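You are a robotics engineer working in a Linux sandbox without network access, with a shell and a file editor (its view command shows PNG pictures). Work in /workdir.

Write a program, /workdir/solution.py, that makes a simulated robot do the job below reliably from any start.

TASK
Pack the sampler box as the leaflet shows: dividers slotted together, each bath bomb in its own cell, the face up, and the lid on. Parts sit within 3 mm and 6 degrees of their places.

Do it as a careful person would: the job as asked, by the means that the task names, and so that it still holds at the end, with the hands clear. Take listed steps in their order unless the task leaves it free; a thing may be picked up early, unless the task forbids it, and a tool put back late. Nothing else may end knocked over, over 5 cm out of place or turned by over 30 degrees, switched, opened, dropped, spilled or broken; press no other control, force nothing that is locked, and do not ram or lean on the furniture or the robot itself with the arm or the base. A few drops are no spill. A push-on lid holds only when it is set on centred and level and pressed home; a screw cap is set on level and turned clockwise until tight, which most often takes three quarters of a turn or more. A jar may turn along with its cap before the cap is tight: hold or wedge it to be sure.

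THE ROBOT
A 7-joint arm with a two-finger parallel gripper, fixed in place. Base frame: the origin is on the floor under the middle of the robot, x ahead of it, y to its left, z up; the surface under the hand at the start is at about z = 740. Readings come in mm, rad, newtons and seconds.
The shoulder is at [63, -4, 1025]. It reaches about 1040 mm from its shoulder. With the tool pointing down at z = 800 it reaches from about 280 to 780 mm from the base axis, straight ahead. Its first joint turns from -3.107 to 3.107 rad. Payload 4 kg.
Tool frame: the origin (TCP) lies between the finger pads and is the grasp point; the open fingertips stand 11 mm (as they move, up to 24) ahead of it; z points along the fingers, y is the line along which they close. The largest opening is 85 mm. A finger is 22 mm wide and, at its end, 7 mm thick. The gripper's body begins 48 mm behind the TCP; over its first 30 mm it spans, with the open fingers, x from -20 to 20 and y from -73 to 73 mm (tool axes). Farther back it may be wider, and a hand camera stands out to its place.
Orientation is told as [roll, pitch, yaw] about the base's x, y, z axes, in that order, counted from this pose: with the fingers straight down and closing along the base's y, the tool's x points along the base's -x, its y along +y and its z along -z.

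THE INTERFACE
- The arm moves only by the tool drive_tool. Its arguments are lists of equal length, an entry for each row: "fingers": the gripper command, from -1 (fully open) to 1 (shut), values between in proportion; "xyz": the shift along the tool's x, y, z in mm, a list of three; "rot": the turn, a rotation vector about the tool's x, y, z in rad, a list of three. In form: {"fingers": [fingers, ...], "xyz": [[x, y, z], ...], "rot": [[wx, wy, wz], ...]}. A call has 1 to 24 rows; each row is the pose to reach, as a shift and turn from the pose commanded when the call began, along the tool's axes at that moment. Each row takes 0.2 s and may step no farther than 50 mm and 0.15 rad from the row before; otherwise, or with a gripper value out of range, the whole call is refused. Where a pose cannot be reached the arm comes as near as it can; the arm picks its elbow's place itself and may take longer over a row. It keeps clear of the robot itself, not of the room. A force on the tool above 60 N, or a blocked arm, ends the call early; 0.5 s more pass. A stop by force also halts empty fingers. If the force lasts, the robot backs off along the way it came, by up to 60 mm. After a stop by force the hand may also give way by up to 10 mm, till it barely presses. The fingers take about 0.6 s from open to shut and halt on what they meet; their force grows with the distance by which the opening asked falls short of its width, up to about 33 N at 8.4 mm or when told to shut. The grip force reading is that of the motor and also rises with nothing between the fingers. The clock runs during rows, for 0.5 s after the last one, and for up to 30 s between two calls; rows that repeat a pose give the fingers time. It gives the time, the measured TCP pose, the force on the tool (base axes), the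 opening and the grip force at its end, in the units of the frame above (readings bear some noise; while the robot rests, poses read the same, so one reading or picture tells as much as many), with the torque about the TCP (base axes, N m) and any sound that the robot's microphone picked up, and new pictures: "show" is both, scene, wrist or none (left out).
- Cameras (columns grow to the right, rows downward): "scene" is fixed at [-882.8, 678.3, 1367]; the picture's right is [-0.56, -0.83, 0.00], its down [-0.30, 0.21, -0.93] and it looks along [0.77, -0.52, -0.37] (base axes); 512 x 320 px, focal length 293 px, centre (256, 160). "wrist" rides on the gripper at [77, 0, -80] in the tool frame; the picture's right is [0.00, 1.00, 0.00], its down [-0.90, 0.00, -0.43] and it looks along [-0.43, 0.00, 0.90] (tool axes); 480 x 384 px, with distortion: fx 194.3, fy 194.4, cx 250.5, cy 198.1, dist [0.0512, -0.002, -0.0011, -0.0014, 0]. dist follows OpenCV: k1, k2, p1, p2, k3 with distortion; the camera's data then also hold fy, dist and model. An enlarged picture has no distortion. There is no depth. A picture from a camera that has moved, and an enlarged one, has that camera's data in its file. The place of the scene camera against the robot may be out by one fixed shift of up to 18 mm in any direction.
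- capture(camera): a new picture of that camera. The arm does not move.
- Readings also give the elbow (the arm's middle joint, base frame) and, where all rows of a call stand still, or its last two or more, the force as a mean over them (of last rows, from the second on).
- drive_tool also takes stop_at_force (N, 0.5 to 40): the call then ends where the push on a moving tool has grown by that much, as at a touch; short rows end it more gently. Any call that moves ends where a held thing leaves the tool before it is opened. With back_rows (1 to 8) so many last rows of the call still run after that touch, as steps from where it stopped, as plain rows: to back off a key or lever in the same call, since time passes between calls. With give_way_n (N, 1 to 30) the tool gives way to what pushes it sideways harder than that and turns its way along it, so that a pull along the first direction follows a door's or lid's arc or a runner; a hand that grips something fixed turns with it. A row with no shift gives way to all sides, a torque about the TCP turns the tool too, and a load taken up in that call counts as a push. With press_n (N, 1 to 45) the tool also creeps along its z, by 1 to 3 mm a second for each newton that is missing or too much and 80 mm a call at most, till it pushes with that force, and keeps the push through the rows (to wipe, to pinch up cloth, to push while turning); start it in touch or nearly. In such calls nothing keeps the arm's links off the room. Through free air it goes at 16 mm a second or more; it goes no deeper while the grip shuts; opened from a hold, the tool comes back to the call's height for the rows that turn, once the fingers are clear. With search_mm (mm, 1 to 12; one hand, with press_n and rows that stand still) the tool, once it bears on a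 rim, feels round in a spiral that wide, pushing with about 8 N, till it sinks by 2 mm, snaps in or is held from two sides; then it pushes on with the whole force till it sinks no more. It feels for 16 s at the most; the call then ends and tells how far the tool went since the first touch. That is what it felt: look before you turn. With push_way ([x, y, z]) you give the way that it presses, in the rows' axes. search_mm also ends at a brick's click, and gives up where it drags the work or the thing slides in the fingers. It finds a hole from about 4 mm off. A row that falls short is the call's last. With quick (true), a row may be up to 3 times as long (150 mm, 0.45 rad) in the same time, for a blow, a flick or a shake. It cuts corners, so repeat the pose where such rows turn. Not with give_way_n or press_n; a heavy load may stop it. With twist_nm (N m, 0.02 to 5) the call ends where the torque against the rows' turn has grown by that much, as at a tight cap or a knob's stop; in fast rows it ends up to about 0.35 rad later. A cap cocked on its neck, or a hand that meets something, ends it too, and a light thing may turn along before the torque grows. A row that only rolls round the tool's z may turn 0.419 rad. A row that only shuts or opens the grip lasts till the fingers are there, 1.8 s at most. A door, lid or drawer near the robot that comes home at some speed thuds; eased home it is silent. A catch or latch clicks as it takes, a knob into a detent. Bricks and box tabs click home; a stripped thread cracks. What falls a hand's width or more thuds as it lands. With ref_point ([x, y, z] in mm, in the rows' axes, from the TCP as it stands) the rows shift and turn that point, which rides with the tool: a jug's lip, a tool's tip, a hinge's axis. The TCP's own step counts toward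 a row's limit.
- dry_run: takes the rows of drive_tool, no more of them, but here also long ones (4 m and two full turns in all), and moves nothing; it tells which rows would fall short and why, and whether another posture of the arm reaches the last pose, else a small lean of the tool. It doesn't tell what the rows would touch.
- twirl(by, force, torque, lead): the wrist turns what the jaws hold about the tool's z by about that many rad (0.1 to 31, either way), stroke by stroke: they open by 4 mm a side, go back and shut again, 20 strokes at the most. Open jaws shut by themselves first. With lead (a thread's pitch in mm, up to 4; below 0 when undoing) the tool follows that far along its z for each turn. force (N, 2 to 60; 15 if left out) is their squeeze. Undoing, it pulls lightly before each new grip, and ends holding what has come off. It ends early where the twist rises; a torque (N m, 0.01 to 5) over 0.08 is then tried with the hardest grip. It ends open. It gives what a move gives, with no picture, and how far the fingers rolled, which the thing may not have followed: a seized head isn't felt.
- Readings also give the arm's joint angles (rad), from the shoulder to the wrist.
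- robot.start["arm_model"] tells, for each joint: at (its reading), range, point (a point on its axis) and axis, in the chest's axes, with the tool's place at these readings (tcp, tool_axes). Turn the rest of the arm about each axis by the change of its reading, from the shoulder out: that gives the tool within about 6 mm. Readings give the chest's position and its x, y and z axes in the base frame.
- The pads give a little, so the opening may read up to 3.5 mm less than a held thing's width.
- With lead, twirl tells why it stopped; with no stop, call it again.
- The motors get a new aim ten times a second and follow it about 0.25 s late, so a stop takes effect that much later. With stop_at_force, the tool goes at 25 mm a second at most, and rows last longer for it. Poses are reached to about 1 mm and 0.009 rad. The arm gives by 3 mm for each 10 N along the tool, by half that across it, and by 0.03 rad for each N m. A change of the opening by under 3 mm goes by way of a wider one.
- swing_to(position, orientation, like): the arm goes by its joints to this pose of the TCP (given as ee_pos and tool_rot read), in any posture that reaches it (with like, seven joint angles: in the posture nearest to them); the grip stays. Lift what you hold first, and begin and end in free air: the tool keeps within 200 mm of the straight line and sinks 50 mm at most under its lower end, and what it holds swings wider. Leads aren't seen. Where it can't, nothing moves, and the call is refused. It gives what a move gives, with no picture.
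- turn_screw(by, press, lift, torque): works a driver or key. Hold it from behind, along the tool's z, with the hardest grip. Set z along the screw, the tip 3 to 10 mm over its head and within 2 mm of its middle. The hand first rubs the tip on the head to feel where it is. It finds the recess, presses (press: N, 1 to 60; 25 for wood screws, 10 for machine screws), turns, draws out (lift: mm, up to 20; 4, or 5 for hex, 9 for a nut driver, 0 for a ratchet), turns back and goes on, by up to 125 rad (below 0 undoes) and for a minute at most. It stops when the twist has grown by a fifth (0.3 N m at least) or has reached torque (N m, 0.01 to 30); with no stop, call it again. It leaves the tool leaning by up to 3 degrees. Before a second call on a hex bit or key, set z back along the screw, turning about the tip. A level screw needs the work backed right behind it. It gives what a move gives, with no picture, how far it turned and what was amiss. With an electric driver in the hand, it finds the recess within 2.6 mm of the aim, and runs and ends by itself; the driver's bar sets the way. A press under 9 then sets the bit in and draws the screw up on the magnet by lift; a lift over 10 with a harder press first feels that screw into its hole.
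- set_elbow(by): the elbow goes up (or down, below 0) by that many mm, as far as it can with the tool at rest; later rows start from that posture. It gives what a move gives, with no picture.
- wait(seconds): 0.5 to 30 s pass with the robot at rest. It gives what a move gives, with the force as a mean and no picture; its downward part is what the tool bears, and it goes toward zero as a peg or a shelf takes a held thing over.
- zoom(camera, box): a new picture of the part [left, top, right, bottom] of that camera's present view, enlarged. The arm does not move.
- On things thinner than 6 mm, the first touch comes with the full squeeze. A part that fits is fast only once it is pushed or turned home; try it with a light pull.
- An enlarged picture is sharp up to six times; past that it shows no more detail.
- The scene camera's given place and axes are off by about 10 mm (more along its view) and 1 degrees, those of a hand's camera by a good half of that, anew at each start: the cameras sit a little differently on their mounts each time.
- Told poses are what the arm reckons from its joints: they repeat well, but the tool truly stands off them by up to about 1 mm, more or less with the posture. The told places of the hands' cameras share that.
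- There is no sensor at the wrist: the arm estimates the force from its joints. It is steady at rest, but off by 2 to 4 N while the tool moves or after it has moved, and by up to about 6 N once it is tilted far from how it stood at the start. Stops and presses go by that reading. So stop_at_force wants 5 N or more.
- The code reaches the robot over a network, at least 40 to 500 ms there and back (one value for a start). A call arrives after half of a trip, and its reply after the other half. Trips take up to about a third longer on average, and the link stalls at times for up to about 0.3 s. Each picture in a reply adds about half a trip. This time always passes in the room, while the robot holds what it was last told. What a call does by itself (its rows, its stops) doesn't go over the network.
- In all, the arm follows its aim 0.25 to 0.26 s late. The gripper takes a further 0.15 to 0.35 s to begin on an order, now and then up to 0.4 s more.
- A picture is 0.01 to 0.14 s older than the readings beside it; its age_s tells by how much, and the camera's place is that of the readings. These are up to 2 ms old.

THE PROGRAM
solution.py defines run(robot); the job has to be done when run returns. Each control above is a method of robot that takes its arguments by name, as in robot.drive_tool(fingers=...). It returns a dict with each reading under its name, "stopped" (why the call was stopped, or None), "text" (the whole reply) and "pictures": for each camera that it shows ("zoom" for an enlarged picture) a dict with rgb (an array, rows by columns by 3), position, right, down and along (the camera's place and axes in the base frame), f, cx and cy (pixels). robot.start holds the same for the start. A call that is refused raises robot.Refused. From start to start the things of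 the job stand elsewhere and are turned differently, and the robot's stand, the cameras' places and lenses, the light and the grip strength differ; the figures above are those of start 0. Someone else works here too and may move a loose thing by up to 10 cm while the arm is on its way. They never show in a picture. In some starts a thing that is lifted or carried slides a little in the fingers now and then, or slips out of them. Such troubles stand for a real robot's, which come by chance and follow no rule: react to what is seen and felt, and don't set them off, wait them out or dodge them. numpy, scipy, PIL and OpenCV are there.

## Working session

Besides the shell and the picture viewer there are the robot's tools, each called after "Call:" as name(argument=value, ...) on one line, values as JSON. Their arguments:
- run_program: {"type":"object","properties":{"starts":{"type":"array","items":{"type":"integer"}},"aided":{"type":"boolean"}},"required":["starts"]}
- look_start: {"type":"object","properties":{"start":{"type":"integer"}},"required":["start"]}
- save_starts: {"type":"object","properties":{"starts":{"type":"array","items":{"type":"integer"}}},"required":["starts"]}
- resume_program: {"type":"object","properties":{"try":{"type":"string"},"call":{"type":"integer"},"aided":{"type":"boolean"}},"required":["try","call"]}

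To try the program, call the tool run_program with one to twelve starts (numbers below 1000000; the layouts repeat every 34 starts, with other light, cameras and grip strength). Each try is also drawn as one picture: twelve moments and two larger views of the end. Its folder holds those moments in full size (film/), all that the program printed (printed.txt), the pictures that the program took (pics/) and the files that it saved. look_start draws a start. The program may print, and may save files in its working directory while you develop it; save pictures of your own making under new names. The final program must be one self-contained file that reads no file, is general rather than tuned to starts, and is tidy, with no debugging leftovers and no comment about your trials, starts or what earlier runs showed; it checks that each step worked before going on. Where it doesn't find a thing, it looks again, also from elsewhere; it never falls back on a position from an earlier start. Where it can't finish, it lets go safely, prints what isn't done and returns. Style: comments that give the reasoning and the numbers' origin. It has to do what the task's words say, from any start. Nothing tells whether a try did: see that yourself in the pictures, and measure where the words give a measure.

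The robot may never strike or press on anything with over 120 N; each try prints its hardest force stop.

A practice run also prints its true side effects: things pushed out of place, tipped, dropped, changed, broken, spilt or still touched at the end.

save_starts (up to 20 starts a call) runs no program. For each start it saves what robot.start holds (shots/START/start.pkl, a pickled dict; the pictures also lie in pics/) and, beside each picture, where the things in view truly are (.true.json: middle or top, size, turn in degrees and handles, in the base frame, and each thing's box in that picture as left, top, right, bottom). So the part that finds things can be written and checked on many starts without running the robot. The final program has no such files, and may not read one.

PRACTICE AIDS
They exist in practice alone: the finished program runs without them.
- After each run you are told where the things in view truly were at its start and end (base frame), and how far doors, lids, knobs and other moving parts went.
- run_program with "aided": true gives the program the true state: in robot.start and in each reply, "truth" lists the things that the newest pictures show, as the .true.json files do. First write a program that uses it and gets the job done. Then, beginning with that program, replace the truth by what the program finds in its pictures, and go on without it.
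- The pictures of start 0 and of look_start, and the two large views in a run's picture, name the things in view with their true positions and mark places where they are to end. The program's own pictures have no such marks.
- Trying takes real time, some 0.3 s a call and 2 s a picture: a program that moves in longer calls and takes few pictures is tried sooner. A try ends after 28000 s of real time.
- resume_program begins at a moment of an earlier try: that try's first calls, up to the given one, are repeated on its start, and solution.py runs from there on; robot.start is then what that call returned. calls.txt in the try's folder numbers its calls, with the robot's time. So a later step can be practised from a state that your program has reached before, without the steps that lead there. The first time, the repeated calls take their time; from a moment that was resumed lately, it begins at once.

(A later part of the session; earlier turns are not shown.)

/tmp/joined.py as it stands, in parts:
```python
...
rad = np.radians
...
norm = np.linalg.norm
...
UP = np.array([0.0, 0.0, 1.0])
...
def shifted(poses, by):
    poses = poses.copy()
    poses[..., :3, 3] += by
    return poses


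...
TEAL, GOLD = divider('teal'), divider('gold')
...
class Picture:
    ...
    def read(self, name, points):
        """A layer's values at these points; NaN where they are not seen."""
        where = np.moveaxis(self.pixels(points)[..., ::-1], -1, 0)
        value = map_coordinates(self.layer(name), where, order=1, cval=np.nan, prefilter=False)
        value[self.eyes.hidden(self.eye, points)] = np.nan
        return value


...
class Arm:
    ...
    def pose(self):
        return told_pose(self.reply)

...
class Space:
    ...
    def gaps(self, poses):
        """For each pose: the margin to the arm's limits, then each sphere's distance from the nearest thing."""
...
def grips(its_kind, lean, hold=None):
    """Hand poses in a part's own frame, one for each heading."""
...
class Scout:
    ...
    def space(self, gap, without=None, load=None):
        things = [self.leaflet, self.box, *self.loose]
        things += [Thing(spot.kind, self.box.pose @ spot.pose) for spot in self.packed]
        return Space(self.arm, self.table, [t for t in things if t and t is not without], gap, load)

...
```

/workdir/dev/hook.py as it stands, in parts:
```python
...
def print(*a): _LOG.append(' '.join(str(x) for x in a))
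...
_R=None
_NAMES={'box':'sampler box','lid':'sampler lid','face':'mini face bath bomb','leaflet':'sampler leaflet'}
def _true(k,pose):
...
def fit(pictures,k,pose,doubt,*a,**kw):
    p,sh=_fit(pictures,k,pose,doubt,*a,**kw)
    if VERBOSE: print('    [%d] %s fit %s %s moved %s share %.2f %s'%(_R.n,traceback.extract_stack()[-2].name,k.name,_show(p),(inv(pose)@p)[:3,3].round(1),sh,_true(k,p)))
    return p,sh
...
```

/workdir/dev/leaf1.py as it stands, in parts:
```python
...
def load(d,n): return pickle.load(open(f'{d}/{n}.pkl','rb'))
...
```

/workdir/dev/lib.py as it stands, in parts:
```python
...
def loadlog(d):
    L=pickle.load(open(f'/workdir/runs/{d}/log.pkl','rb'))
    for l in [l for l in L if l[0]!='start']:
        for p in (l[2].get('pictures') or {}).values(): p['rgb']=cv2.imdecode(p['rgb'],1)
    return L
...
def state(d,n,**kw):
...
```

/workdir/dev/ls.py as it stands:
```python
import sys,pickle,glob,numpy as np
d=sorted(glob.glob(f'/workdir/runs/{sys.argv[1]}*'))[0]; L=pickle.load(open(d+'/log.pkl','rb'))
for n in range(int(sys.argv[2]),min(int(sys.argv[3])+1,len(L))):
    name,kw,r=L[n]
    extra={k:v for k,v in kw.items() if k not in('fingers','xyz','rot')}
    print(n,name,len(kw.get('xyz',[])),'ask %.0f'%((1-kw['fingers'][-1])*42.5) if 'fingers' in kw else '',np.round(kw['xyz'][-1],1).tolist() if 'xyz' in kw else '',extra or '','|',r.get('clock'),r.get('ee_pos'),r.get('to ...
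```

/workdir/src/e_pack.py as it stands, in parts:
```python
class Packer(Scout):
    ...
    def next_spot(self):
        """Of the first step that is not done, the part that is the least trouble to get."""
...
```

View /workdir/runs/036_start17/film.png

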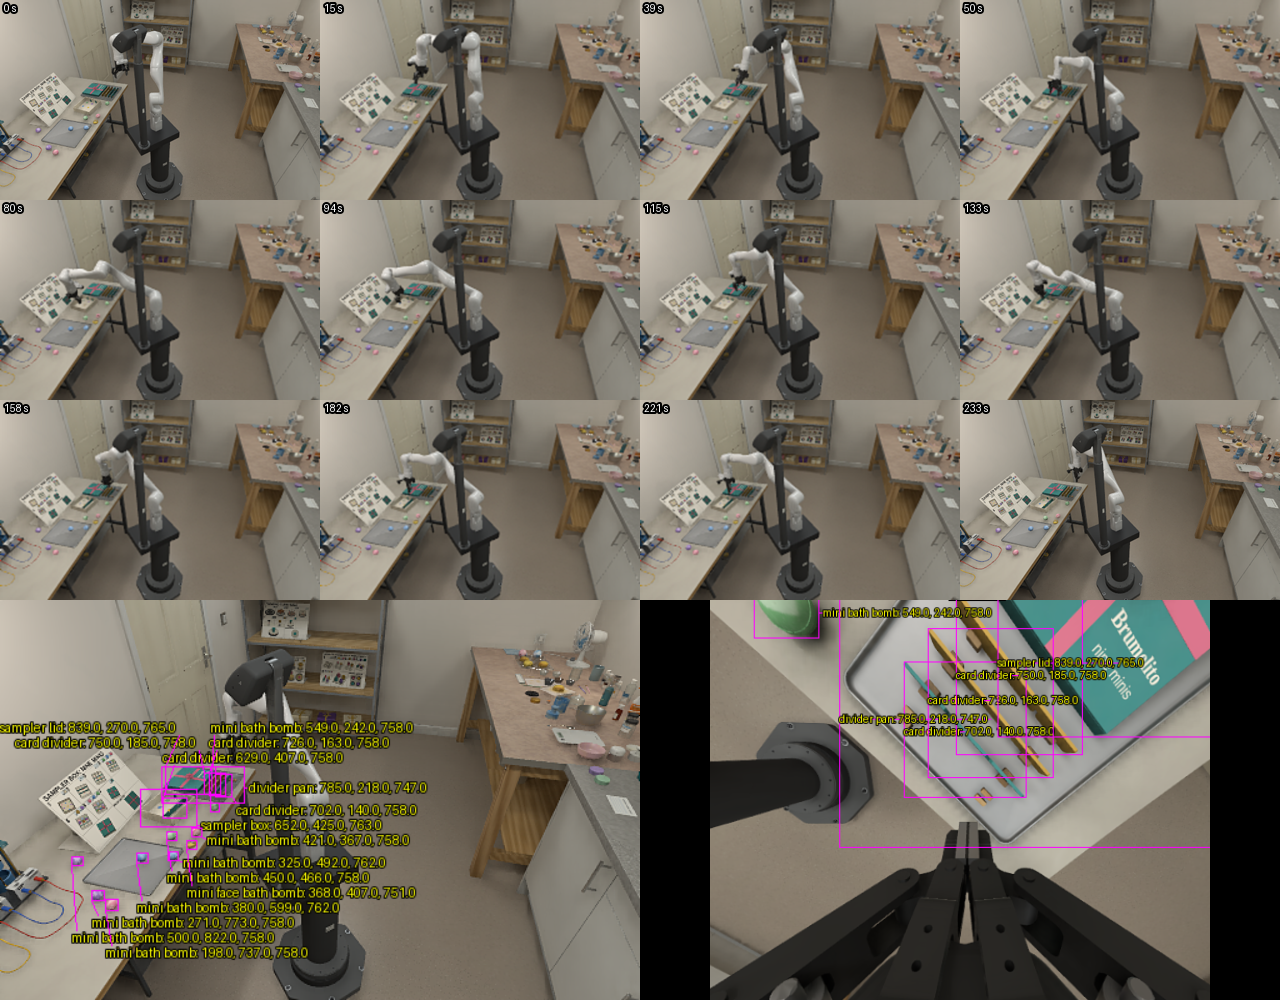

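```bash
cd /workdir; cat > /tmp/t2.py <<'E'
exec(open('/workdir/dev/lib.py').read())
np.set_printoptions(suppress=True,linewidth=200)
L=loadlog('036_start19'); s=L[0][2]
print(s['chest position'],s['chest axes'],s['joint angles'],s['arm_model']['range'],s['arm_model']['at'])
for n,l in enumerate(L[:42]):
    if 'joint angles' in l[2]: print(n,l[0][:6],np.round(l[2]['joint angles'],2),l[2]['elbow'])
p=state('036_start17',82); print(p.arm.shoulder,p.arm.upper,p.arm.fore,p.arm.hand)
spot=p.next_spot()
for pitch in (0,10,20):
    h=p.box.pose@spot.pose@grips(TEAL,rad([pitch,0])); print(p.space(14).gaps(h)[:,0].round(1), p.space(14).gaps(shifted(h,50*UP))[:,0].round(1),p.space(14).gaps(h)[:,1:].min(1).round(1))
R=[]
for i in range(34):
    s=pickle.load(open(f'shots/{i}/start.pkl','rb')); print(i,np.round(s['chest position']),round(np.degrees(np.arctan2(s['chest axes'][0][1],s['chest axes'][0][0]))),np.round(s['arm_model']['range'][0],2),np.round(s['joint angles'],1)) if i in (0,5,9,17,19,23) else 0
E
python3 /tmp/t2.py; cut -c1-250 runs/036_start23/log.txt | grep -v "calibrate fit" | head -30
```

```text
[-0.0, 0.0, 1024.7] [[1.0, 0.0, 0.0], [0.0, 1.0, 0.0], [0.0, 0.0, 1.0]] [0.042, 0.271, -0.555, 1.471, 0.143, 1.44, 2.541] [[-3.05433, 3.05433], [-2.19911, 2.19911], [-3.05433, 3.05433], [0.03491, 2.53073], [-3.05433, 3.05433], [-2.04204, 2.04204], [-3.05433, 3.05433]] [0.04241, 0.2707, -0.55519, 1.47079, 0.14277, 1.44025, 2.54172]
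0 start [ 0.04  0.27 -0.56  1.47  0.14  1.44  2.54] [168.9, -1.9, 1431.0]
1 drive_ [ 0.05  0.26 -0.56  1.33  0.14  1.59  2.55] [165.1, -1.0, 1432.1]
2 swing_ [-0.01  0.05 -0.1   1.58  0.01  1.2  -0.  ] [81.9, -5.9, 1445.2]
3 drive_ [-0.01  0.05 -0.1   1.59  0.    1.19 -0.  ] [80.9, -6.0, 1445.0]
5 drive_ [ 0.22  0.34 -0.32  1.32  0.16  0.98 -0.11] [197.0, 24.9, 1422.0]
7 drive_ [ 0.33  0.07 -0.49  1.58  0.05  1.19 -0.04] [86.0, 2.1, 1445.1]
9 drive_ [ 0.74  0.38 -0.6   1.32  0.32  0.99 -0.22] [176.9, 97.0, 1417.1]
11 drive_ [ 0.76  0.09 -0.79  1.57  0.09  1.19 -0.08] [89.0, 17.9, 1444.0]
13 drive_ [ 0.6   0.46 -0.25  1.4   0.13  1.57 -1.89] [216.0, 101.0, 1403.2]
14 drive_ [ 0.26  0.58 -0.03  1.36 -0.24  1.44 -2.32] [282.9, 55.0, 1376.9]
16 drive_ [ 1.11  0.87 -0.02  0.95  0.35  1.73 -2.45] [207.0, 286.0, 1296.0]
18 drive_ [ 0.27  0.57 -0.48  1.31  0.12  1.47 -0.72] [278.8, 54.0, 1380.0]
19 set_el [ 0.37  0.55 -0.3   1.31  0.03  1.47 -0.64] [264.2, 72.0, 1385.0]
21 drive_ [ 1.43  0.51  0.23  2.32  1.26  0.51 -1.99] [95.1, 203.9, 1390.8]
23 drive_ [ 1.67 -0.4   1.29  2.37  0.18  0.5   1.3 ] [86.0, -157.1, 1413.9]
24 set_el [ 1.35 -0.17  1.18  2.37 -0.41  0.55  1.94] [55.0, -64.0, 1440.8]
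26 drive_ [ 2.95 -1.02  2.21  0.95  0.3   1.72  2.08] [412.0, -51.0, 1250.0]
27 set_el [ 3.04 -0.94  2.52  0.95  0.08  1.7   2.22] [398.0, -16.9, 1274.9]
29 drive_ [ 3.06 -1.2   1.63  1.38  0.97  1.77  1.57] [449.9, -20.9, 1182.3]
30 drive_ [ 3.06 -1.2   1.64  1.37  0.97  1.77  1.57] [450.1, -18.0, 1182.1]
31 drive_ [ 1.76 -0.38  1.45  1.67  0.42  1.21 -0.19] [97.9, -144.0, 1419.0]
32 drive_ [ 1.73 -0.28  1.52  1.62  0.38  1.25 -0.33] [89.0, -107.2, 1431.1]
33 set_el [ 1.72 -0.21  1.59  1.61  0.28  1.22 -0.23] [84.0, -78.0, 1437.9]
34 drive_ [ 1.71 -0.21  1.59  1.62  0.28  1.22 -0.23] [82.9, -78.0, 1438.0]
36 drive_ [ 2.66 -0.51  1.96  1.36  0.69  1.09 -0.45] [243.9, -80.0, 1394.9]
38 drive_ [ 2.43 -0.26  1.53  1.62  0.36  1.24 -0.31] [145.9, -59.1, 1433.1]
40 drive_ [ 3.06 -0.53  1.64  1.48  0.77  1.23 -0.59] [265.9, -3.0, 1391.9]
41 drive_ [ 3.07 -0.55  1.61  1.48  0.81  1.25 -0.61] [275.9, -4.0, 1386.0]
[  60.1   -0.1 1024.8] 420.8583015695425 314.4910491572058 309.5000807754335
[-31.3 -31.3] [-37.3 -37.3] [18. 18.]
[-34.6 -31.9] [-40.3 -37.6] [18.2 18.2]
[-41.1 -36. ] [-45.9 -40.8] [18.2 18.2]
0 [  -0.    0. 1025.] 0 [-3.05  3.05] [ 0.6  0.2 -0.2  1.8  0.   1.1  2.4]
5 [  -0.   -0. 1025.] 0 [-3.05  3.05] [-2.4 -0.7 -1.5  1.5 -0.7  1.7 -2.3]
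9 [  -0.   -0. 1025.] 0 [-3.05  3.05] [ 0.4  0.5 -0.3  1.3  0.1  1.3  2.5]
17 [   0.   -0. 1025.] 0 [-3.05  3.05] [-0.5  0.4 -1.1  1.5  0.4  1.4  2.5]
19 [  -0.    0. 1025.] 0 [-3.05  3.05] [ 0.   0.3 -0.6  1.5  0.1  1.4  2.5]
23 [   0.   -0. 1025.] 0 [-3.05  3.05] [-0.6  0.4 -1.1  1.6  0.4  1.4  2.6]
    [12] find_leaflet fit leaflet (715.7 460.4 740.1|-44.9 t0.0) moved [  2.7 -10.5   0.1] share 0.19 
    [29] find_leaflet fit leaflet (710.9 455.7 740.4|-43.9 t0.1) moved [ 0.6 -2.4  0.5] share 0.37 err [   5.9    3.7 -122.1] yaw -44.0 tilt 0
bearings t=69 mount [-3.4  1.8  7.2] box (545.3 261.8 739.9|42.8 t0.0) leaflet (710.9 455.7 740.4|-43.9 t0.1) [('lid', 0.92, 742, 98), ('face', 0.74, 208, 383), ('pink', 0.93, 427, 584), ('pink', 0.92, 427, 128), ('blue', 0.72, 382, 461), ('blue', 0.
teal divider: no place was found to look from
teal divider: no place was found to look from
teal divider: no place was found to look from
    [44] find_leaflet fit leaflet (709.8 455.1 740.0|-43.5 t0.0) moved [ 2.3 -1.4  0.1] share 0.33 
    [46] measure_box fit box (545.5 261.7 739.8|42.8 t0.0) moved [ 2.3  0.5 -0.1] share 1.00 err [ 1.5 -0.3 -0.2] yaw -137.0 tilt 0
    [49] examine fit teal divider (570.2 -53.9 743.7|131.3 t0.0) moved [ 1.7 -0.1 -0.2] share 1.00 err [ 1.2 -0.9 -0.3] yaw -49.0 tilt 0
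    [51] pick fit teal divider (570.0 -53.9 743.5|131.3 t0.0) moved [ 0.1  0.1 -0.2] share 1.00 err [ 1.  -0.9 -0.5] yaw -49.0 tilt 0
  [54] picked  teal divider (570 -53 818 h-49 p-0 r0) gap 3.0 q3 0.25
    [56] measure_held fit teal divider (544.3 260.1 804.6|-137.2 t0.2) moved [ 1.1  1.4 -0. ] share 0.87 err [ 1.2 -0.8 -0.4] yaw 43.0 tilt 0
    [56] measure_box fit box (545.0 261.9 739.7|42.9 t0.0) moved [-0.3  0.5 -0.2] share 0.96 err [ 1.  -0.1 -0.3] yaw -137.0 tilt 0
  [58] let go (1 29 42 h0 p-0 r0) part (-0.2 27.8 3.3|-179.8 t0.0) gap 3.0
  pressed -0.5
    [65] measure_box fit box (545.7 261.8 739.9|42.8 t0.0) moved [ 0.4 -0.5 -0. ] share 1.00 err [ 1.7 -0.2 -0.1] yaw -137.0 tilt 0
    [66] locate fit teal divider (526.2 283.2 744.2|42.8 t0.0) moved [0.2 0.6 0.3] share 0.84 err [ 1.2 -0.8  0.2] yaw 43.0 tilt 0
  off teal divider [0 0] [0.2 0.6 0.3] yaw 0.0 E0.21 err [ 1.4 -1.4 -0.1] yaw 43.0 tilt 0
[66] t=144 PACKED teal divider
    [68] examine fit teal divider (595.4 -31.2 743.7|131.2 t0.0) moved [-0.1 -0.1 -0.2] share 1.00 err [ 1.4 -1.2 -0.3] yaw -49.0 tilt 0
    [70] pick fit teal divider (595.3 -31.2 743.5|131.3 t0.0) moved [ 0.   0.  -0.3] share 1.00 err [ 1.4 -1.2 -0.5] yaw -49.0 tilt 0
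  [73] picked  teal divider (596 -31 818 h-49 p0 r-0) gap 3.0 q3 0.24
    [75] measure_held fit teal divider (545.8 261.2 806.7|-137.6 t0.2) moved [ 0.5  1.1 -0.1] share 0.94 err [ 0.8 -0.8 -1.3] yaw 43.0 tilt 0
    [75] measure_box fit box (545.3 261.9 739.6|42.8 t0.0) moved [-0.2  0.4 -0.3] share 0.97 err [ 1.3 -0.1 -0.4] yaw -137.0 tilt 0
  [77] let go (1 -27 41 h0 p0 r-0) part (0.7 -28.8 3.2|-180.0 t0.4) gap 3.0
  pressed -0.6
    [84] measure_box fit box (545.9 262.3 739.8|42.8 t0.0) moved [ 0.7 -0.2 -0.1] share 1.00 err [ 1.9 -0.8 -0.2] yaw -137.0 tilt 0
    [85] locate fit teal divider (565.8 241.3 744.4|43.0 t0.0) moved [ 0.3 -0.6  0.5] share 0.87 err [ 1.8 -0.7  0.4] yaw 43.0 tilt 0
  off teal divider [0 0] [ 0.3 -0.6  0.5] yaw 0.2 E0.22 err [ 1.2 -0.5 -0.1] yaw 43.0 tilt 0
[85] t=182 PACKED teal divider
```

```bash
cd /workdir; grep bearings runs/036_start23/log.txt | cut -c200-900; grep -v "belt fit\|locate fit" runs/036_start27/log.txt | cut -c1-165 | sed 's/ bath bomb//' | sed -n '/PACKED gold/,$p' | sed -n '12,95p'
```

```text
2, 427, 128), ('blue', 0.72, 382, 461), ('blue', 0.71, 256, 458), ('blue', 0.52, 433, 893), ('blue', 0.49, 376, 866), ('gree', 0.87, 463, 488), ('gree', 0.86, 325, 515), ('purp', 0.93, 478, 404), ('purp', 0.92, 112, 554), ('teal', 0.31, 682, 350), ('teal', 0.25, 748, 272), ('gold', 0.29, 643, 11), ('gold', 0.23, 619, -10)]
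    [110] examine fit blue (361.0 404.7 743.0|-0.0 t0.0) moved [-3.1  0.6  0.8] share 1.00 err [ 0.   0.7 -1. ] yaw 82.0 tilt 0
    [113] pick fit blue (361.0 404.6 743.9|133.5 t0.0) moved [0.  0.  0.9] share 1.00 err [-0.   0.6 -0.1] yaw 82.0 tilt 0
  [116] picked  blue (361 404 803 h59 p0 r-0) gap 35.2 q3 -0.15
    [118] measure_held fit blue (602.7 204.9 805.8|118.2 t0.1) moved [0.3 0.  0. ] share 1.00 err [ 0.7 -0.1 -0.2] yaw 66.0 tilt 0
    [118] measure_box fit box (644.3 244.1 740.1|133.5 t0.0) moved [ 0.1  0.1 -0.1] share 0.90 err [0.3 0.1 0.1] yaw 133.0 tilt 0
  [120] let go (-1 56 51 h-90 p0 r0) part (-0.2 56.2 7.5|-14.7 t0.1) gap 35.2
    [125] measure_box fit box (644.3 244.0 740.0|133.5 t0.0) moved [-0.1  0.1 -0.2] share 1.00 err [ 0.3 -0.   0. ] yaw 133.0 tilt 0
  off blue [0 1] [-1.4 -0.3  0. ] yaw 0.0 E0.48 err [-0.8  1.   0.2] yaw 66.0 tilt 0
[127] t=261 PACKED blue
    [129] examine fit pink (505.1 169.3 741.0|-0.0 t0.0) moved [-0.  -0.8 -1.2] share 1.00 err [0.1 0.3 1. ] yaw 68.0 tilt 0
    [132] pick fit pink (505.1 169.3 740.3|133.5 t0.0) moved [-0.  -0.  -0.7] share 1.00 err [0.1 0.3 0.3] yaw 68.0 tilt 0
  [135] picked  pink (504 171 798 h29 p-0 r-5) gap 34.0 q3 0.04
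    [137] measure_held fit pink (642.2 164.4 807.8|103.8 t0.2) moved [ 0.3  0.2 -0.1] share 1.00 err [ 0.2 -0.5 -0.2] yaw 38.0 tilt 6
    [137] measure_box fit box (644.5 244.2 740.5|133.5 t0.0) moved [ 0.  -0.3  0.3] share 0.89 err [0.6 0.2 0.5] yaw 133.0 tilt 0
  [139] let go (-55 55 52 h-135 p-0 r-5) part (-56.3 56.9 7.4|-30.1 t0.3) gap 34.0
    [144] measure_box fit box (645.5 243.6 739.8|133.4 t0.0) moved [-1.1 -0.3 -0.4] share 1.00 err [ 0.5  0.6 -0.2] yaw 133.0 tilt 0
  off pink [-1  1] [-1.1  1.3 -0.1] yaw 0.0 E0.57 err [0.3 1.5 0.2] yaw 37.0 tilt 0
[146] t=294 PACKED pink
    [148] examine fit green (464.5 109.5 740.4|-0.0 t0.0) moved [-4.6 -0.6 -1.9] share 0.97 err [0.5 0.5 0.4] yaw 23.0 tilt 0
    [151] pick fit green (464.5 109.7 739.6|133.4 t0.0) moved [ 0.1 -0.1 -0.7] share 0.97 err [ 0.5  0.7 -0.4] yaw 23.0 tilt 0
  [154] picked  green (468 110 798 h13 p-5 r0) gap 34.8 q3 0.02
    [156] measure_held fit green (564.9 246.0 806.8|118.4 t0.3) moved [-0.3  0.2 -0. ] share 1.00 err [-0.   0.1 -0.2] yaw 8.0 tilt 0
    [156] measure_box fit box (645.6 243.5 740.0|133.4 t0.0) moved [-0.1  0.1 -0.2] share 0.87 err [0.6 0.5 0. ] yaw 133.0 tilt 0
  [158] let go (55 55 51 h-135 p-5 r0) part (56.8 56.9 7.1|-15.0 t0.2) gap 34.8
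    [163] measure_box fit box (645.6 243.6 739.8|132.8 t0.0) moved [ 0.  -0.1 -0.4] share 1.00 err [ 0.6  0.6 -0.2] yaw 133.0 tilt 0
  off green [1 1] [ 1.2 -0.5  0.1] yaw 0.0 E0.45 err [ 0.5 -0.4  0.2] yaw 8.0 tilt 0
[165] t=328 PACKED green
    [168] examine fit face (167.0 473.1 738.8|-0.0 t0.0) moved [ 0.9  0.  -3.4] share 1.00 err [ 1.   0.1 -1.7] yaw -159.0 tilt 0
    [170] pick fit face (167.0 472.9 740.2|-41.0 t0.0) moved [ 0.1 -0.2  1.4] share 1.00 err [ 1.  -0.1 -0.3] yaw -159.0 tilt 0
  [173] picked  face (167 474 782 h64 p-0 r0) gap 42.0 q3 0.30
    [176] measure_held fit face (644.0 242.7 805.2|-168.2 t0.3) moved [ 0.4 -1.4  0.5] share 0.80 err [-0.   0.7  0.7] yaw 74.0 tilt 0
    [176] measure_box fit box (645.5 243.7 740.2|132.8 t0.0) moved [ 0.2  0.  -0. ] share 1.00 err [0.5 0.7 0.2] yaw 133.0 tilt 0
  [178] let go (-2 1 55 h164 p0 r0) part (-0.1 0.6 27.9|59.0 t0.2) gap 42.0
    [182] measure_box fit box (645.5 243.6 740.1|132.8 t0.0) moved [-0.   0.  -0.1] share 1.00 err [0.5 0.6 0.1] yaw 133.0 tilt 0
  off face [0 0] [-0.6  1.1 -0.2] yaw 1.2 E0.41 err [-0.5  1.6 -0.3] yaw 74.0 tilt 0
[183] t=367 PACKED face
    [185] examine fit purple (258.0 397.3 741.5|0.0 t0.0) moved [-4.1  2.2 -0.7] share 1.00 err [ 1.   0.3 -2.5] yaw -98.0 tilt 0
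    [188] pick fit purple (257.9 397.2 743.4|132.8 t0.0) moved [-0.   0.2  1.9] share 1.00 err [ 0.9  0.2 -0.6] yaw -98.0 tilt 0
  [191] picked  purple (259 397 802 h58 p-0 r-0) gap 35.5 q3 -0.22
    [193] measure_held fit purple (683.7 203.6 809.0|27.8 t0.4) moved [-0.   0.8 -0.2] share 0.91 err [-0.4  0.5  0. ] yaw 157.0 tilt 1
    [193] measure_box fit box (645.5 243.7 740.3|132.8 t0.0) moved [ 0.  -0.1  0.1] share 1.00 err [0.5 0.7 0.3] yaw 133.0 tilt 0
  [195] let go (-57 -0 51 h-180 p-0 r-0) part (-56.7 -0.5 7.7|-104.9 t0.2) gap 35.5
    [200] measure_box fit box (646.1 244.2 739.7|133.1 t0.0) moved [-0.  -0.7 -0.5] share 1.00 err [ 0.1  0.2 -0.3] yaw 133.0 tilt 0
  off purple [-1  0] [-0.6 -0.4 -0. ] yaw 0.0 E0.23 err [-0.2  0.8  0.2] yaw 157.0 tilt 0
[202] t=404 PACKED purple
    [204] examine fit purple (500.1 558.3 740.1|-0.0 t0.0) moved [ 1.   4.2 -2.1] share 1.00 err [0.1 0.3 0.1] yaw 24.0 tilt 0
    [207] pick fit purple (499.9 558.3 740.5|133.1 t0.0) moved [0.1 0.1 0.5] share 1.00 err [-0.1  0.3  0.5] yaw 24.0 tilt 0
  [210] picked  purple (500 558 798 h58 p0 r0) gap 36.5 q3 -0.18
    [212] measure_held fit purple (607.5 286.0 809.4|28.1 t0.2) moved [ 0.2  0.4 -0. ] share 0.91 err [0.4 0.  0.4] yaw -81.0 tilt 1
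    [212] measure_box fit box (646.0 244.4 740.1|133.2 t0.0) moved [ 0.2 -0.1 -0.1] share 0.89 err [0.  0.4 0.1] yaw 133.0 tilt 0
  [214] let go (57 1 51 h180 p-0 r0) part (57.7 0.8 7.9|-105.0 t0.4) gap 36.0
    [219] measure_box fit box (646.2 244.2 740.1|133.1 t0.0) moved [-0.2  0.  -0.1] share 1.00 err [0.2 0.2 0.1] yaw 133.0 tilt 0
  off purple [1 0] [1.2 0.1 0.1] yaw 0.0 E0.41 err [ 1.5 -0.5  0.2] yaw -82.0 tilt 0
[221] t=442 PACKED purple
    [223] examine fit pink (422.0 187.1 740.9|-0.0 t0.0) moved [ 0.9 -4.  -1.4] share 0.94 err [-0.   0.1  0.9] yaw 93.0 tilt 0
    [226] pick fit pink (422.0 187.1 740.4|133.1 t0.0) moved [-0.  -0.  -0.5] share 0.97 err [0.  0.1 0.4] yaw 93.0 tilt 0
  [232] picked  pink (422 186 794 h28 p-0 r5) gap 38.8 q3 -0.25
    [234] measure_held fit pink (650.5 324.0 814.1|103.3 t0.4) moved [-0.2 -0.7 -0.1] share 1.00 err [0.4 0.  1.1] yaw 60.0 tilt 0
    [234] measure_box fit box (646.0 244.2 739.9|133.2 t0.0) moved [ 0.1  0.1 -0.3] share 0.84 err [ 0.   0.2 -0.1] yaw 133.0 tilt 0
  [237] let go (55 -56 56 h-45 p-0 r5) part (57.2 -56.4 18.2|60.1 t0.5) gap 38.8
    [243] measure_box fit box (642.0 245.4 740.2|133.2 t0.0) moved [3.6 2.2 0. ] share 0.57 err [-5.  -4.6  0.2] yaw 133.0 tilt 0
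  box moved [3.6 2.2] 0.0
  off pink [ 1 -1] [-2.6 -7.7  0. ] yaw 0.0 E2.72 err [-7.5 -2.5  0.2] yaw 150.0 tilt 0
      [247] stopped in row 16: the force on the tool changed by as much   [647.5, 322.4, 800.2] [0.9, 0.3, 3.3] 18.0
  [250] nudged (55 -51 85 h-15 p5 r-10) gap 18.0
    [253] measure_box fit box (641.9 245.2 740.3|133.2 t0.0) moved [-0.1  0.2  0.1] share 0.52 err [-5.1 -4.8  0.3] yaw 133.0 tilt 0
  off pink [ 1 -1] [-1.  -4.9 -0. ] yaw 0.0 E1.66 err [-3.5 -1.8  0.2] yaw 149.0 tilt 0
      [257] stopped in row 16: the force on the tool changed by as much   [645.5, 325.7, 800.5] [0.0, -0.4, 2.1] 18.0
  [261] nudged (58 -52 84 h-15 p0 r-5) gap 18.0
    [263] measure_box fit box (643.2 246.4 740.2|133.2 t0.0) moved [ 0.1 -1.8 -0. ] share 0.51 err [-3.8 -3.6  0.2] yaw 133.0 tilt 0
  box moved [ 0.1 -1.8] 0.0
  off pink [ 1 -1] [ 0.5  1.3 -0. ] yaw 0.0 E0.47 err [1.8 1.5 0.2] yaw 149.0 tilt 0
[265] t=525 PACKED pink
    [267] examine fit green (385.8 578.1 743.7|0.0 t0.0) moved [0.7 6.  1.4] share 1.00 err [ 0.8  0.1 -0.3] yaw -63.0 tilt 0
    [270] pick fit green (385.8 578.1 744.7|133.2 t0.0) moved [0. 0. 1.] share 0.93 err [0.8 0.1 0.7] yaw -63.0 tilt 0
  [276] picked  green (385 576 800 h58 p5 r-0) gap 34.0 q3 0.05
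    [278] measure_held fit green (722.9 243.6 813.5|163.2 t0.3) moved [-0.3  0.8 -0. ] share 0.84 err [1.  0.7 0.5] yaw -29.0 tilt 6
    [278] measure_box fit box (643.6 247.2 740.2|133.2 t0.0) moved [ 0.3 -0.7 -0.1] share 0.39 err [-3.4 -2.8  0.2] yaw 133.0 tilt 0
    [280] measure_box fit box (641.6 245.3 740.3|133.2 t0.0) moved [0.3 2.  0.1] share 0.52 err [-5.4 -4.7  0.3] yaw 133.0 tilt 0
  box moved [0.3 2. ] -0.0
green: the box had been moved
    [283] measure_held fit green (720.6 242.3 812.9|163.0 t0.1) moved [-0.3  0.5  0. ] share 0.84 err [ 1.6  0.3 -0.1] yaw -30.0 tilt 6
    [283] measure_box fit box (641.3 245.1 740.4|133.2 t0.0) moved [0.1 0.3 0.2] share 0.40 err [-5.7 -4.9  0.4] yaw 133.0 tilt 0
    [285] measure_box fit box (642.0 245.6 740.1|133.2 t0.0) moved [-0.  -0.6 -0.1] share 0.52 err [-5.  -4.4  0.1] yaw 133.0 tilt 0
```

```bash
cd /workdir; cat > /tmp/t3.py <<'E'
exec(open('/workdir/dev/lib.py').read())
import re
out=[];sh=[]
for d in sorted(glob.glob('runs/03[56]_start*')):
    d=d[5:]; L=pickle.load(open(f'/workdir/runs/{d}/log.pkl','rb')); T=open(f'runs/{d}/log.txt').read()
    g=[(n,l[2]['finger_gap'],l[2]['ee_pos'][2],l[2]['force'][2]) for n,l in enumerate(L) if l[0]=='drive_tool' and abs(42.5*(1-l[1]['fingers'][0])-27)<.01 and len(l[1]['fingers'])==4 and not np.any(l[1]['xyz'])]
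    for i,a in enumerate(g):
        pk=[m for m in re.finditer(r'\[(\d+)\] pick fit .*err \[(.*?)\]',T) if int(m[1])<a[0]][-1]
        if i+1<len(g) and g[i+1][0]-a[0]==3: b=g[i+1]; print(d,a,'->',b,'after',L[b[0]+1][2]['finger_gap'],'err',pk[2])
        elif not(i and a[0]-g[i-1][0]==3):
            out.append((a[1],L[a[0]+1][2]['finger_gap'],float(pk[2].split()[2])))
    for m in re.finditer(r'\[(\d+)\] measure_box fit.*share (\S+) err \[(.*?)\]',T):
        sh.append((float(m[2]),norm(np.array(m[3].split(),float)[:2]),d,m[1]))
    for m in re.finditer(r'\[(\d+)\] stopped[^\n]*left the tool[^\n]*\n([^\n]*)',T):
        n=int(m[1]); print('SLIP',d,n,m[2][:30],[l[2].get('finger_gap') for l in L[n-5:n+1]],L[n][2]['ee_pos'][2])
o=np.array(out); print(len(o),np.percentile(o[:,0],[0,5,25,50,75,95,100]),np.percentile(o[:,1],[0,5,10,25,50,75,95,100]),np.corrcoef(o[:,0],o[:,2])[0,1])
print(len(sh)); print([(a,round(b,1),c[4:],n) for a,b,c,n in sorted(sh) if (a<.8 or b>2.6) and not (c=='036_start27' and int(n)>240)])
E
python3 /tmp/t3.py | sed 's/np.float64//g'
```

```text
SLIP 035_start10 344 lid: it slipped out of the fin [None, 62.4, None, 62.4, 40.4, 0.0] 815.6
SLIP 035_start15 198 purple bath bomb: it slipped o [None, 47.9, None, 47.9, 35.0, 27.0] 802.6
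036_start16 (274, 33.7, 783.9, 0.2) -> (277, 35.3, 782.4, 2.2) after 35.3 err -0.8 -2.   0.3
036_start16 (343, 34.0, 783.0, 1.9) -> (346, 35.3, 781.8, 1.0) after 34.7 err  0.6 -1.6 -0. 
SLIP 036_start16 116 blue bath bomb: it slipped out [47.5, None, 47.5, 34.4, 26.8, 26.8] 803.4
SLIP 036_start20 137 blue bath bomb: it slipped out [48.5, None, 48.5, 35.6, 35.6, 27.1] 846.5
SLIP 036_start20 290 pink bath bomb: it slipped out [47.9, None, 47.9, 35.3, 32.0, 27.1] 847.9
036_start25 (305, 31.5, 782.9, 4.7) -> (308, 32.9, 780.8, 4.5) after 26.0 err -0.5 -0.4 -0.3
036_start25 (320, 31.5, 782.7, 3.7) -> (323, 36.1, 778.7, 3.0) after 35.6 err -0.4 -0.1  0. 
SLIP 036_start25 309 blue bath bomb: it slipped out [48.1, 31.5, 48.3, 48.3, 32.9, 26.0] 789.3
036_start27 (228, 32.8, 786.8, 5.0) -> (231, 38.8, 778.5, 0.5) after 38.8 err 0.  0.1 0.4
036_start27 (272, 33.2, 789.8, 3.7) -> (275, 35.2, 787.4, 2.9) after 34.0 err 0.8 0.1 0.7
036_start27 (303, 33.5, 788.9, 2.9) -> (306, 35.2, 787.3, 2.7) after 34.5 err 0.9 0.5 0.1
SLIP 036_start27 312 green bath bomb: it slipped ou [34.5, 34.5, None, 34.5, 25.2, 27.2] 808.4
145 [34.3 34.5 35.1 35.3 35.7 36.4 37.7] [26.8  34.06 34.54 34.9  35.3  35.7  36.4  37.7 ] -0.33780828451195366
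601
[(0.77, (1.3), 'start21', '118')]
```

```bash
cd /workdir; python3 dev/ls.py 036_start27 225 232 | cut -c1-160; python3 dev/ls.py 036_start25 302 309 | cut -c1-160;  python3 dev/ls.py 036_start25 319 324 | cut -c1-160; python3 dev/ls.py 036_start16 113 116 | cut -c1-160; python3 dev/ls.py 036_start20 287 290 | cut -c1-160; grep -v "belt fit\|locate fit\|measure_box" runs/036_start27/log.txt | cut -c1-165 | sed 's/ bath bomb//' | sed -n '/had been moved/,$p' | grep -v "stopped in row 1[5-8]" | head -80
```

```text
225 drive_tool 6 ask 48 [60.7, 6.7, 48.3]  | 452.5 [424.3, 182.5, 817.7] [-0.087, -0.005, -2.648] F [-0.2, 0.3, 0.2] T [-0.11, -0.3, 0.22] gap 48.8 0.1 
226 zoom 0   {'camera': 'wrist', 'box': [185, 161, 317, 267]} | None None None F None T None gap None None 
227 drive_tool 8 ask 48 [0.3, 0.1, 34.2] {'stop_at_force': 8} | 455.3 [422.9, 184.8, 784.2] [-0.085, -0.004, -2.648] F [0.4, -0.6, -0.3] T [-0.12, -0.02, -0.04]
228 drive_tool 4 ask 27 [0.0, 0.0, 0.0]  | 457.3 [423.9, 185.0, 786.8] [-0.086, 0.002, -2.648] F [-0.3, 0.2, 5.0] T [-0.22, -0.05, -0.04] gap 32.8 21.3 
229 drive_tool 4 ask 48 [0.0, 0.0, 0.0]  | 459.8 [424.3, 184.8, 786.9] [-0.084, 0.0, -2.647] F [1.4, -0.7, 1.3] T [-0.08, 0.09, 0.05] gap 47.5 0.2 
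230 drive_tool 5 ask 48 [-0.9, -0.6, 6.2]  | 461.6 [421.7, 185.8, 778.4] [-0.093, -0.004, -2.656] F [1.7, 0.4, 0.3] T [-0.09, 0.17, 0.11] gap 47.5 0.1 
231 drive_tool 4 ask 27 [0.0, 0.0, 0.0]  | 463.6 [421.7, 185.8, 778.5] [-0.093, -0.004, -2.656] F [1.8, 0.4, 0.5] T [-0.05, 0.19, 0.06] gap 38.8 38.1 
232 drive_tool 3 ask 27 [-0.1, -1.4, -14.9]  | 464.9 [422.1, 185.5, 793.6] [-0.093, -0.004, -2.656] F [0.4, 0.3, -0.4] T [-0.27, 0.0, -0.13] gap 38.8 38.0 
302 drive_tool 5 ask 48 [10.3, 4.1, 40.3]  | 516.5 [563.4, 635.9, 811.2] [0.005, 0.487, -2.262] F [-2.9, 0.5, 1.1] T [-0.07, -0.36, -0.21] gap 48.1 0.1 
303 zoom 0   {'camera': 'wrist', 'box': [180, 156, 316, 265]} | None None None F None T None gap None None 
304 drive_tool 10 ask 48 [0.2, -0.7, 35.4] {'stop_at_force': 8} | 519.1 [573.1, 649.7, 780.2] [-0.002, 0.492, -2.265] F [-2.1, 0.2, 0.8] T [0.05, -0.43, -0.05] 
305 drive_tool 4 ask 27 [0.0, 0.0, 0.0]  | 521.3 [573.8, 649.9, 782.9] [-0.004, 0.496, -2.266] F [-2.2, 0.2, 4.7] T [0.09, -0.45, -0.17] gap 31.5 15.5 
306 drive_tool 4 ask 48 [0.0, 0.0, 0.0]  | 523.1 [573.8, 649.0, 779.8] [-0.005, 0.487, -2.265] F [-2.0, 0.7, 1.6] T [-0.03, -0.44, -0.03] gap 48.3 0.2 
307 drive_tool 3 ask 48 [0.1, -0.2, 2.8]  | 524.2 [574.0, 650.6, 777.8] [0.002, 0.494, -2.262] F [-1.2, 0.3, 2.1] T [-0.21, -0.2, -0.02] gap 48.3 0.0 
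308 drive_tool 4 ask 27 [0.0, 0.0, 0.0]  | 526.0 [574.6, 651.2, 780.8] [0.0, 0.494, -2.262] F [-2.2, -0.1, 4.5] T [-0.18, -0.14, -0.19] gap 32.9 18.7 
309 drive_tool 3 ask 27 [7.1, 0.0, -13.2]  | 527.2 [574.1, 649.4, 789.3] [0.0, 0.487, -2.262] F [-0.5, -0.2, 2.1] T [-0.03, -0.12, -0.02] gap 26.0 0.2 stopped i
319 drive_tool 8 ask 48 [-0.9, -0.4, 34.8] {'stop_at_force': 8} | 541.3 [578.5, 654.3, 780.2] [-0.003, 0.487, -2.264] F [-0.8, 0.4, 1.9] T [-0.19, 0.01, -0.09] 
320 drive_tool 4 ask 27 [0.0, 0.0, 0.0]  | 543.1 [578.8, 654.4, 782.7] [-0.005, 0.494, -2.272] F [-1.7, 0.4, 3.7] T [0.14, -0.16, -0.04] gap 31.5 16.1 
321 drive_tool 4 ask 48 [0.0, 0.0, 0.0]  | 544.9 [578.3, 654.1, 779.9] [-0.005, 0.494, -2.272] F [-1.6, 0.5, 0.8] T [0.09, -0.19, 0.09] gap 48.1 0.1 
322 drive_tool 3 ask 48 [0.6, 0.1, 2.9]  | 546.0 [579.9, 655.4, 777.8] [0.002, 0.487, -2.26] F [-2.1, 0.9, 1.2] T [-0.09, -0.26, -0.06] gap 48.1 0.1 
323 drive_tool 4 ask 27 [0.0, 0.0, 0.0]  | 547.8 [580.3, 655.4, 778.7] [0.002, 0.488, -2.26] F [-2.0, 0.2, 3.0] T [-0.18, -0.24, -0.12] gap 36.1 32.6 
324 drive_tool 3 ask 27 [7.0, 0.0, -13.2]  | 548.9 [579.3, 655.7, 792.6] [0.002, 0.485, -2.26] F [-1.1, 0.5, 0.8] T [-0.26, -0.22, -0.18] gap 35.6 31.0 
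113 drive_tool 9 ask 48 [0.3, -0.2, 33.8] {'stop_at_force': 8} | 231.4 [319.7, 430.5, 787.6] [0.0, 0.0, -2.018] F [1.9, 1.0, 2.4] T [-0.14, 0.22, -0.1] gap 47.5
114 drive_tool 4 ask 27 [0.0, 0.0, 0.0]  | 233.4 [319.7, 430.6, 787.8] [0.0, 0.0, -2.018] F [1.9, 1.3, 2.2] T [-0.16, 0.25, -0.07] gap 34.4 15.5 
115 drive_tool 3 ask 27 [-0.0, 0.0, -15.0]  | 234.7 [319.8, 430.1, 802.7] [0.0, 0.0, -2.018] F [1.0, 0.9, 0.4] T [-0.18, 0.08, -0.05] gap 26.8 0.0 
116 drive_tool 17 ask 27 [-7.6, 358.6, -47.5]  | 235.7 [319.9, 430.3, 803.4] [0.0, 0.001, -2.018] F [0.7, 2.7, 1.6] T [-0.44, 0.13, -0.11] gap 26.8 0.1 stopped 
287 drive_tool 10 ask 48 [-0.2, -0.5, 36.1] {'stop_at_force': 8} | 526.0 [459.1, 146.0, 782.6] [0.003, 0.173, 2.857] F [0.9, -0.2, 2.7] T [-0.04, 0.1, 0.07] gap
288 drive_tool 4 ask 27 [0.0, 0.0, 0.0]  | 527.9 [459.3, 146.0, 783.0] [0.003, 0.175, 2.857] F [0.3, -0.5, 1.9] T [0.06, -0.06, -0.06] gap 35.3 29.0 
289 drive_tool 3 ask 27 [2.6, 0.0, -14.8]  | 529.2 [459.3, 145.9, 797.6] [0.003, 0.173, 2.857] F [0.9, 0.7, 1.2] T [-0.22, 0.03, -0.18] gap 32.0 19.0 
290 drive_tool 16 ask 27 [256.5, -207.0, -11.1]  | 531.2 [548.1, 185.0, 847.9] [0.007, 0.176, 2.939] F [0.2, 0.8, 2.1] T [-0.2, 0.11, -0.05] gap 27.1 0.1 stoppe
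green: the box had been moved
    [283] measure_held fit green (720.6 242.3 812.9|163.0 t0.1) moved [-0.3  0.5  0. ] share 0.84 err [ 1.6  0.3 -0.1] yaw -30.0 tilt 6
green: the box had been moved
  [288] let go (418 -41 50 h-75 p5 r0) part (418.2 -41.1 6.2|-0.0 t0.2) gap 34.0
    [294] examine fit green (386.9 576.6 743.4|0.0 t0.0) moved [-1.9  4.5  1.2] share 0.94 err [ 0.9  0.6 -0.6] yaw -59.0 tilt 0
    [298] find_roll fit green (386.8 576.3 744.3|133.2 t0.0) moved [-0.1  0.3  0.9] share 0.87 err [0.8 0.3 0.3] yaw -59.0 tilt 0
    [298] find_roll fit green (386.0 576.1 745.0|133.2 t0.0) moved [0.2 1.  1.6] share 0.52 err [0.  0.1 1. ] yaw -59.0 tilt 0
    [298] find_roll fit green (386.0 576.3 745.4|133.2 t0.0) moved [0.4 0.8 2. ] share 0.52 err [0.  0.3 1.4] yaw -59.0 tilt 0
    [301] pick fit green (386.9 576.5 744.1|133.2 t0.0) moved [ 0.1 -0.2 -0.2] share 0.94 err [0.9 0.5 0.1] yaw -59.0 tilt 0
  [307] picked  green (386 575 800 h58 p5 r-0) gap 34.5 q3 -0.27
    [309] measure_held fit green (719.1 241.3 807.4|73.2 t0.1) moved [0.4 0.  0.1] share 0.66 err [ 0.  -0.7 -0.6] yaw -119.0 tilt 6
  box moved [-0.1 -2.4] -0.1
green: it does not go in
      [312] stopped in row 4: the held thing left the tool; the commande  [720.0, 244.1, 808.4] [0.9, 1.4, 0.9] 27.2
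green: it slipped out of the fingers
    [323] find_leaflet fit leaflet (815.0 406.3 740.0|-44.8 t0.0) moved [-0.9 -2.1 -0.2] share 0.33 
    [327] examine fit green (724.3 246.3 744.6|-0.0 t0.0) moved [0.2 4.2 2.4] share 0.97 err [0.3 0.3 0.6] yaw -117.0 tilt 0
    [330] find_roll fit green (724.3 246.3 744.8|133.4 t0.0) moved [-0.   0.   0.2] share 1.00 err [0.3 0.3 0.8] yaw -117.0 tilt 0
    [330] find_roll fit green (723.7 246.6 746.6|133.4 t0.0) moved [0.7 0.3 2. ] share 0.57 err [-0.3  0.6  2.6] yaw -117.0 tilt 0
    [330] find_roll fit green (723.5 246.6 745.7|133.4 t0.0) moved [0.8 0.4 1.1] share 0.53 err [-0.5  0.6  1.7] yaw -117.0 tilt 0
  off green [-1 -1] [-0.2 -2.5 -0.1] yaw 0.0 E0.85 err [-1.7 -1.6  0.2] yaw -117.0 tilt 0
  [342] nudged (-56 -55 84 h180 p-0 r-0) gap 18.5
  off green [-1 -1] [ 0.8 -0.3 -0.1] yaw 0.0 E0.30 err [ 1.1 -0.4  0.2] yaw -117.0 tilt 0
[346] t=690 PACKED green
    [348] examine fit blue (330.7 186.8 742.0|-0.0 t0.0) moved [-0.4  1.7 -0.2] share 1.00 err [ 0.7 -0.2  2. ] yaw 40.0 tilt 0
    [351] pick fit blue (330.7 186.8 741.3|133.4 t0.0) moved [-0.   0.  -0.8] share 1.00 err [ 0.7 -0.2  1.3] yaw 40.0 tilt 0
  [354] picked  blue (330 187 800 h28 p-0 r-0) gap 34.5 q3 -0.09
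    [356] measure_held fit blue (683.9 287.3 808.0|148.4 t0.4) moved [-0.6 -1.  -0.1] share 0.97 err [0.9 1.2 2. ] yaw 55.0 tilt 0
  [358] let go (0 -55 50 h-90 p-0 r0) part (0.2 -56.1 6.4|15.0 t0.3) gap 34.5
  off blue [ 0 -1] [ 0.4  1.9 -0. ] yaw 0.0 E0.65 err [2.1 1.4 0.2] yaw 55.0 tilt 0
  [370] nudged (-0 -57 84 h165 p0 r0) gap 21.5
  box moved [-0.3  1.6] 0.0
  off blue [ 0 -1] [-0.2 -1.3 -0. ] yaw 0.0 E0.42 err [-0.8 -0.9  0.2] yaw 55.0 tilt 0
[374] t=745 PACKED blue
  off blue [0 1] [-1.5 -7.  -0. ] yaw -0.0 E2.41 err [-6.1 -3.   0.2] yaw 66.0 tilt 0
  off pink [-1  1] [-1.6 -4.9 -0. ] yaw -0.0 E1.73 err [-4.3 -2.2  0.2] yaw 37.0 tilt 0
  off green [1 1] [ 0.5 -7.1  0. ] yaw -0.0 E2.37 err [-5.  -4.8  0.2] yaw 9.0 tilt 0
  off face [0 0] [-6.7 -1.5 -0.2] yaw 0.7 E2.28 err [-5.9 -2.1 -0.3] yaw 75.0 tilt 0
  off purple [-1  0] [-1.5 -7.2  0. ] yaw -0.0 E2.46 err [-6.1 -3.4  0.2] yaw 157.0 tilt 0
  off purple [1 0] [ 0.3 -7.1  0.1] yaw -0.0 E2.37 err [-4.8 -3.9  0.2] yaw -82.0 tilt 0
  off pink [ 1 -1] [ 0.2 -0.2 -0. ] yaw 0.0 E0.09 err [ 0.4 -0.1  0.2] yaw 148.0 tilt 0
  off green [-1 -1] [ 0.8  0.3 -0.1] yaw -0.0 E0.27 err [1.2 0.5 0.2] yaw -117.0 tilt 0
  off blue [ 0 -1] [-0.2 -2.2  0. ] yaw 0.0 E0.74 err [-1.7 -1.3  0.2] yaw 55.0 tilt 0
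  [385] contents False
[385] t=748 PACKED lid
    [387] examine fit pink (642.2 167.2 744.8|0.0 t0.0) moved [ 1.5 -0.6  2.6] share 1.00 err [0.2 0.2 0.8] yaw 37.0 tilt 0
  box moved [-0.2 -1.3] 0.0
  off pink [-1  1] [-1.7 -3.4 -0.1] yaw 0.0 E1.26 err [-3.1 -1.5  0.2] yaw 37.0 tilt 0
  [398] nudged (-56 58 83 h-30 p-0 r0) gap 21.5
  box moved [-0.2 -2.8] -1.0
  off pink [-1  1] [-1.6  2.7 -0. ] yaw 0.0 E1.03 err [1.6 3.4 0.2] yaw 36.0 tilt 0
  [408] nudged (-57 56 84 h-150 p0 r0) gap 18.5
  off pink [-1  1] [ 0.2  0.3 -0.1] yaw 0.0 E0.11 err [0.5 0.5 0.2] yaw 38.0 tilt 0
[413] t=802 PACKED pink
    [415] examine fit blue (602.4 208.0 744.2|-0.0 t0.0) moved [-2.5  5.   2. ] share 1.00 err [0.4 0.  0.2] yaw 65.0 tilt 0
  off blue [0 1] [-1.6  0.4  0. ] yaw 0.0 E0.54 err [-0.6  1.1  0.2] yaw 65.0 tilt 0
[420] t=811 PACKED blue
    [422] examine fit green (562.7 251.3 744.4|0.0 t0.0) moved [-3.3  1.1  2.2] share 1.00 err [0.7 0.3 0.4] yaw 8.0 tilt 0
  off green [1 1] [0.6 0.3 0. ] yaw 0.0 E0.24 err [1.2 0.2 0.2] yaw 8.0 tilt 0
[427] t=819 PACKED green
    [430] examine fit purple (682.3 205.0 744.6|-0.0 t0.0) moved [0.3 4.3 2.4] share 0.92 err [0.3 1.  0.6] yaw 156.0 tilt 0
  off purple [-1  0] [-1.5 -0.1  0. ] yaw 0.0 E0.49 err [-0.7  1.7  0.2] yaw 156.0 tilt 0
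[435] t=831 PACKED purple
    [437] examine fit face (644.3 245.3 742.1|0.0 t0.0) moved [-1.8  0.4 -0.1] share 1.00 err [ 0.3  0.3 -2.4] yaw 74.0 tilt 0
  off face [0 0] [-0.5  2.2 -0.2] yaw 1.7 E0.75 err [-0.7  2.5 -0.3] yaw 74.0 tilt 0
  [446] nudged (3 -0 69 h-137 p-0 r0) gap 25.5
  off face [0 0] [ 0.4 -2.6 -0.1] yaw -0.4 E0.86 err [ 1.1 -2.4 -0.3] yaw 72.0 tilt 0
  [455] nudged (-3 2 69 h-136 p0 r-0) gap 25.5
  off face [0 0] [ 0.9  3.2 -0.2] yaw 0.7 E1.12 err [ 0.4  3.5 -0.3] yaw 73.0 tilt 0
  [465] nudged (2 -1 68 h-136 p-0 r0) gap 25.5
  off face [0 0] [-0.5 -3.2 -0.1] yaw -0.4 E1.07 err [ 0.4 -3.5 -0.3] yaw 72.0 tilt 0
  [474] nudged (-3 3 69 h-136 p-0 r0) gap 25.5
  off face [0 0] [ 2.   3.4 -0.2] yaw 1.6 E1.31 err [ 1.4  4.5 -0.3] yaw 75.0 tilt 0
face: it lies off its place
    [480] examine fit face (642.1 243.6 742.1|-0.0 t0.0) moved [-3.  -0.1 -0.2] share 1.00 err [ 0.1  0.6 -2.4] yaw 75.0 tilt 0
  off face [0 0] [ 2.   3.4 -0.2] yaw 1.7 E1.31 err [ 1.4  4.4 -0.3] yaw 75.0 tilt 0
  [488] nudged (2 -1 69 h-137 p-0 r0) gap 25.5
  off face [0 0] [ 0.6 -1.7 -0.1] yaw 0.6 E0.60 err [ 1.6 -1.6 -0.3] yaw 73.0 tilt 0
[491] t=922 PACKED face
    [493] examine fit purple (605.2 289.2 744.6|-0.0 t0.0) moved [ 1.  -2.9  2.4] share 1.00 err [0.2 0.2 0.6] yaw -83.0 tilt 0
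```

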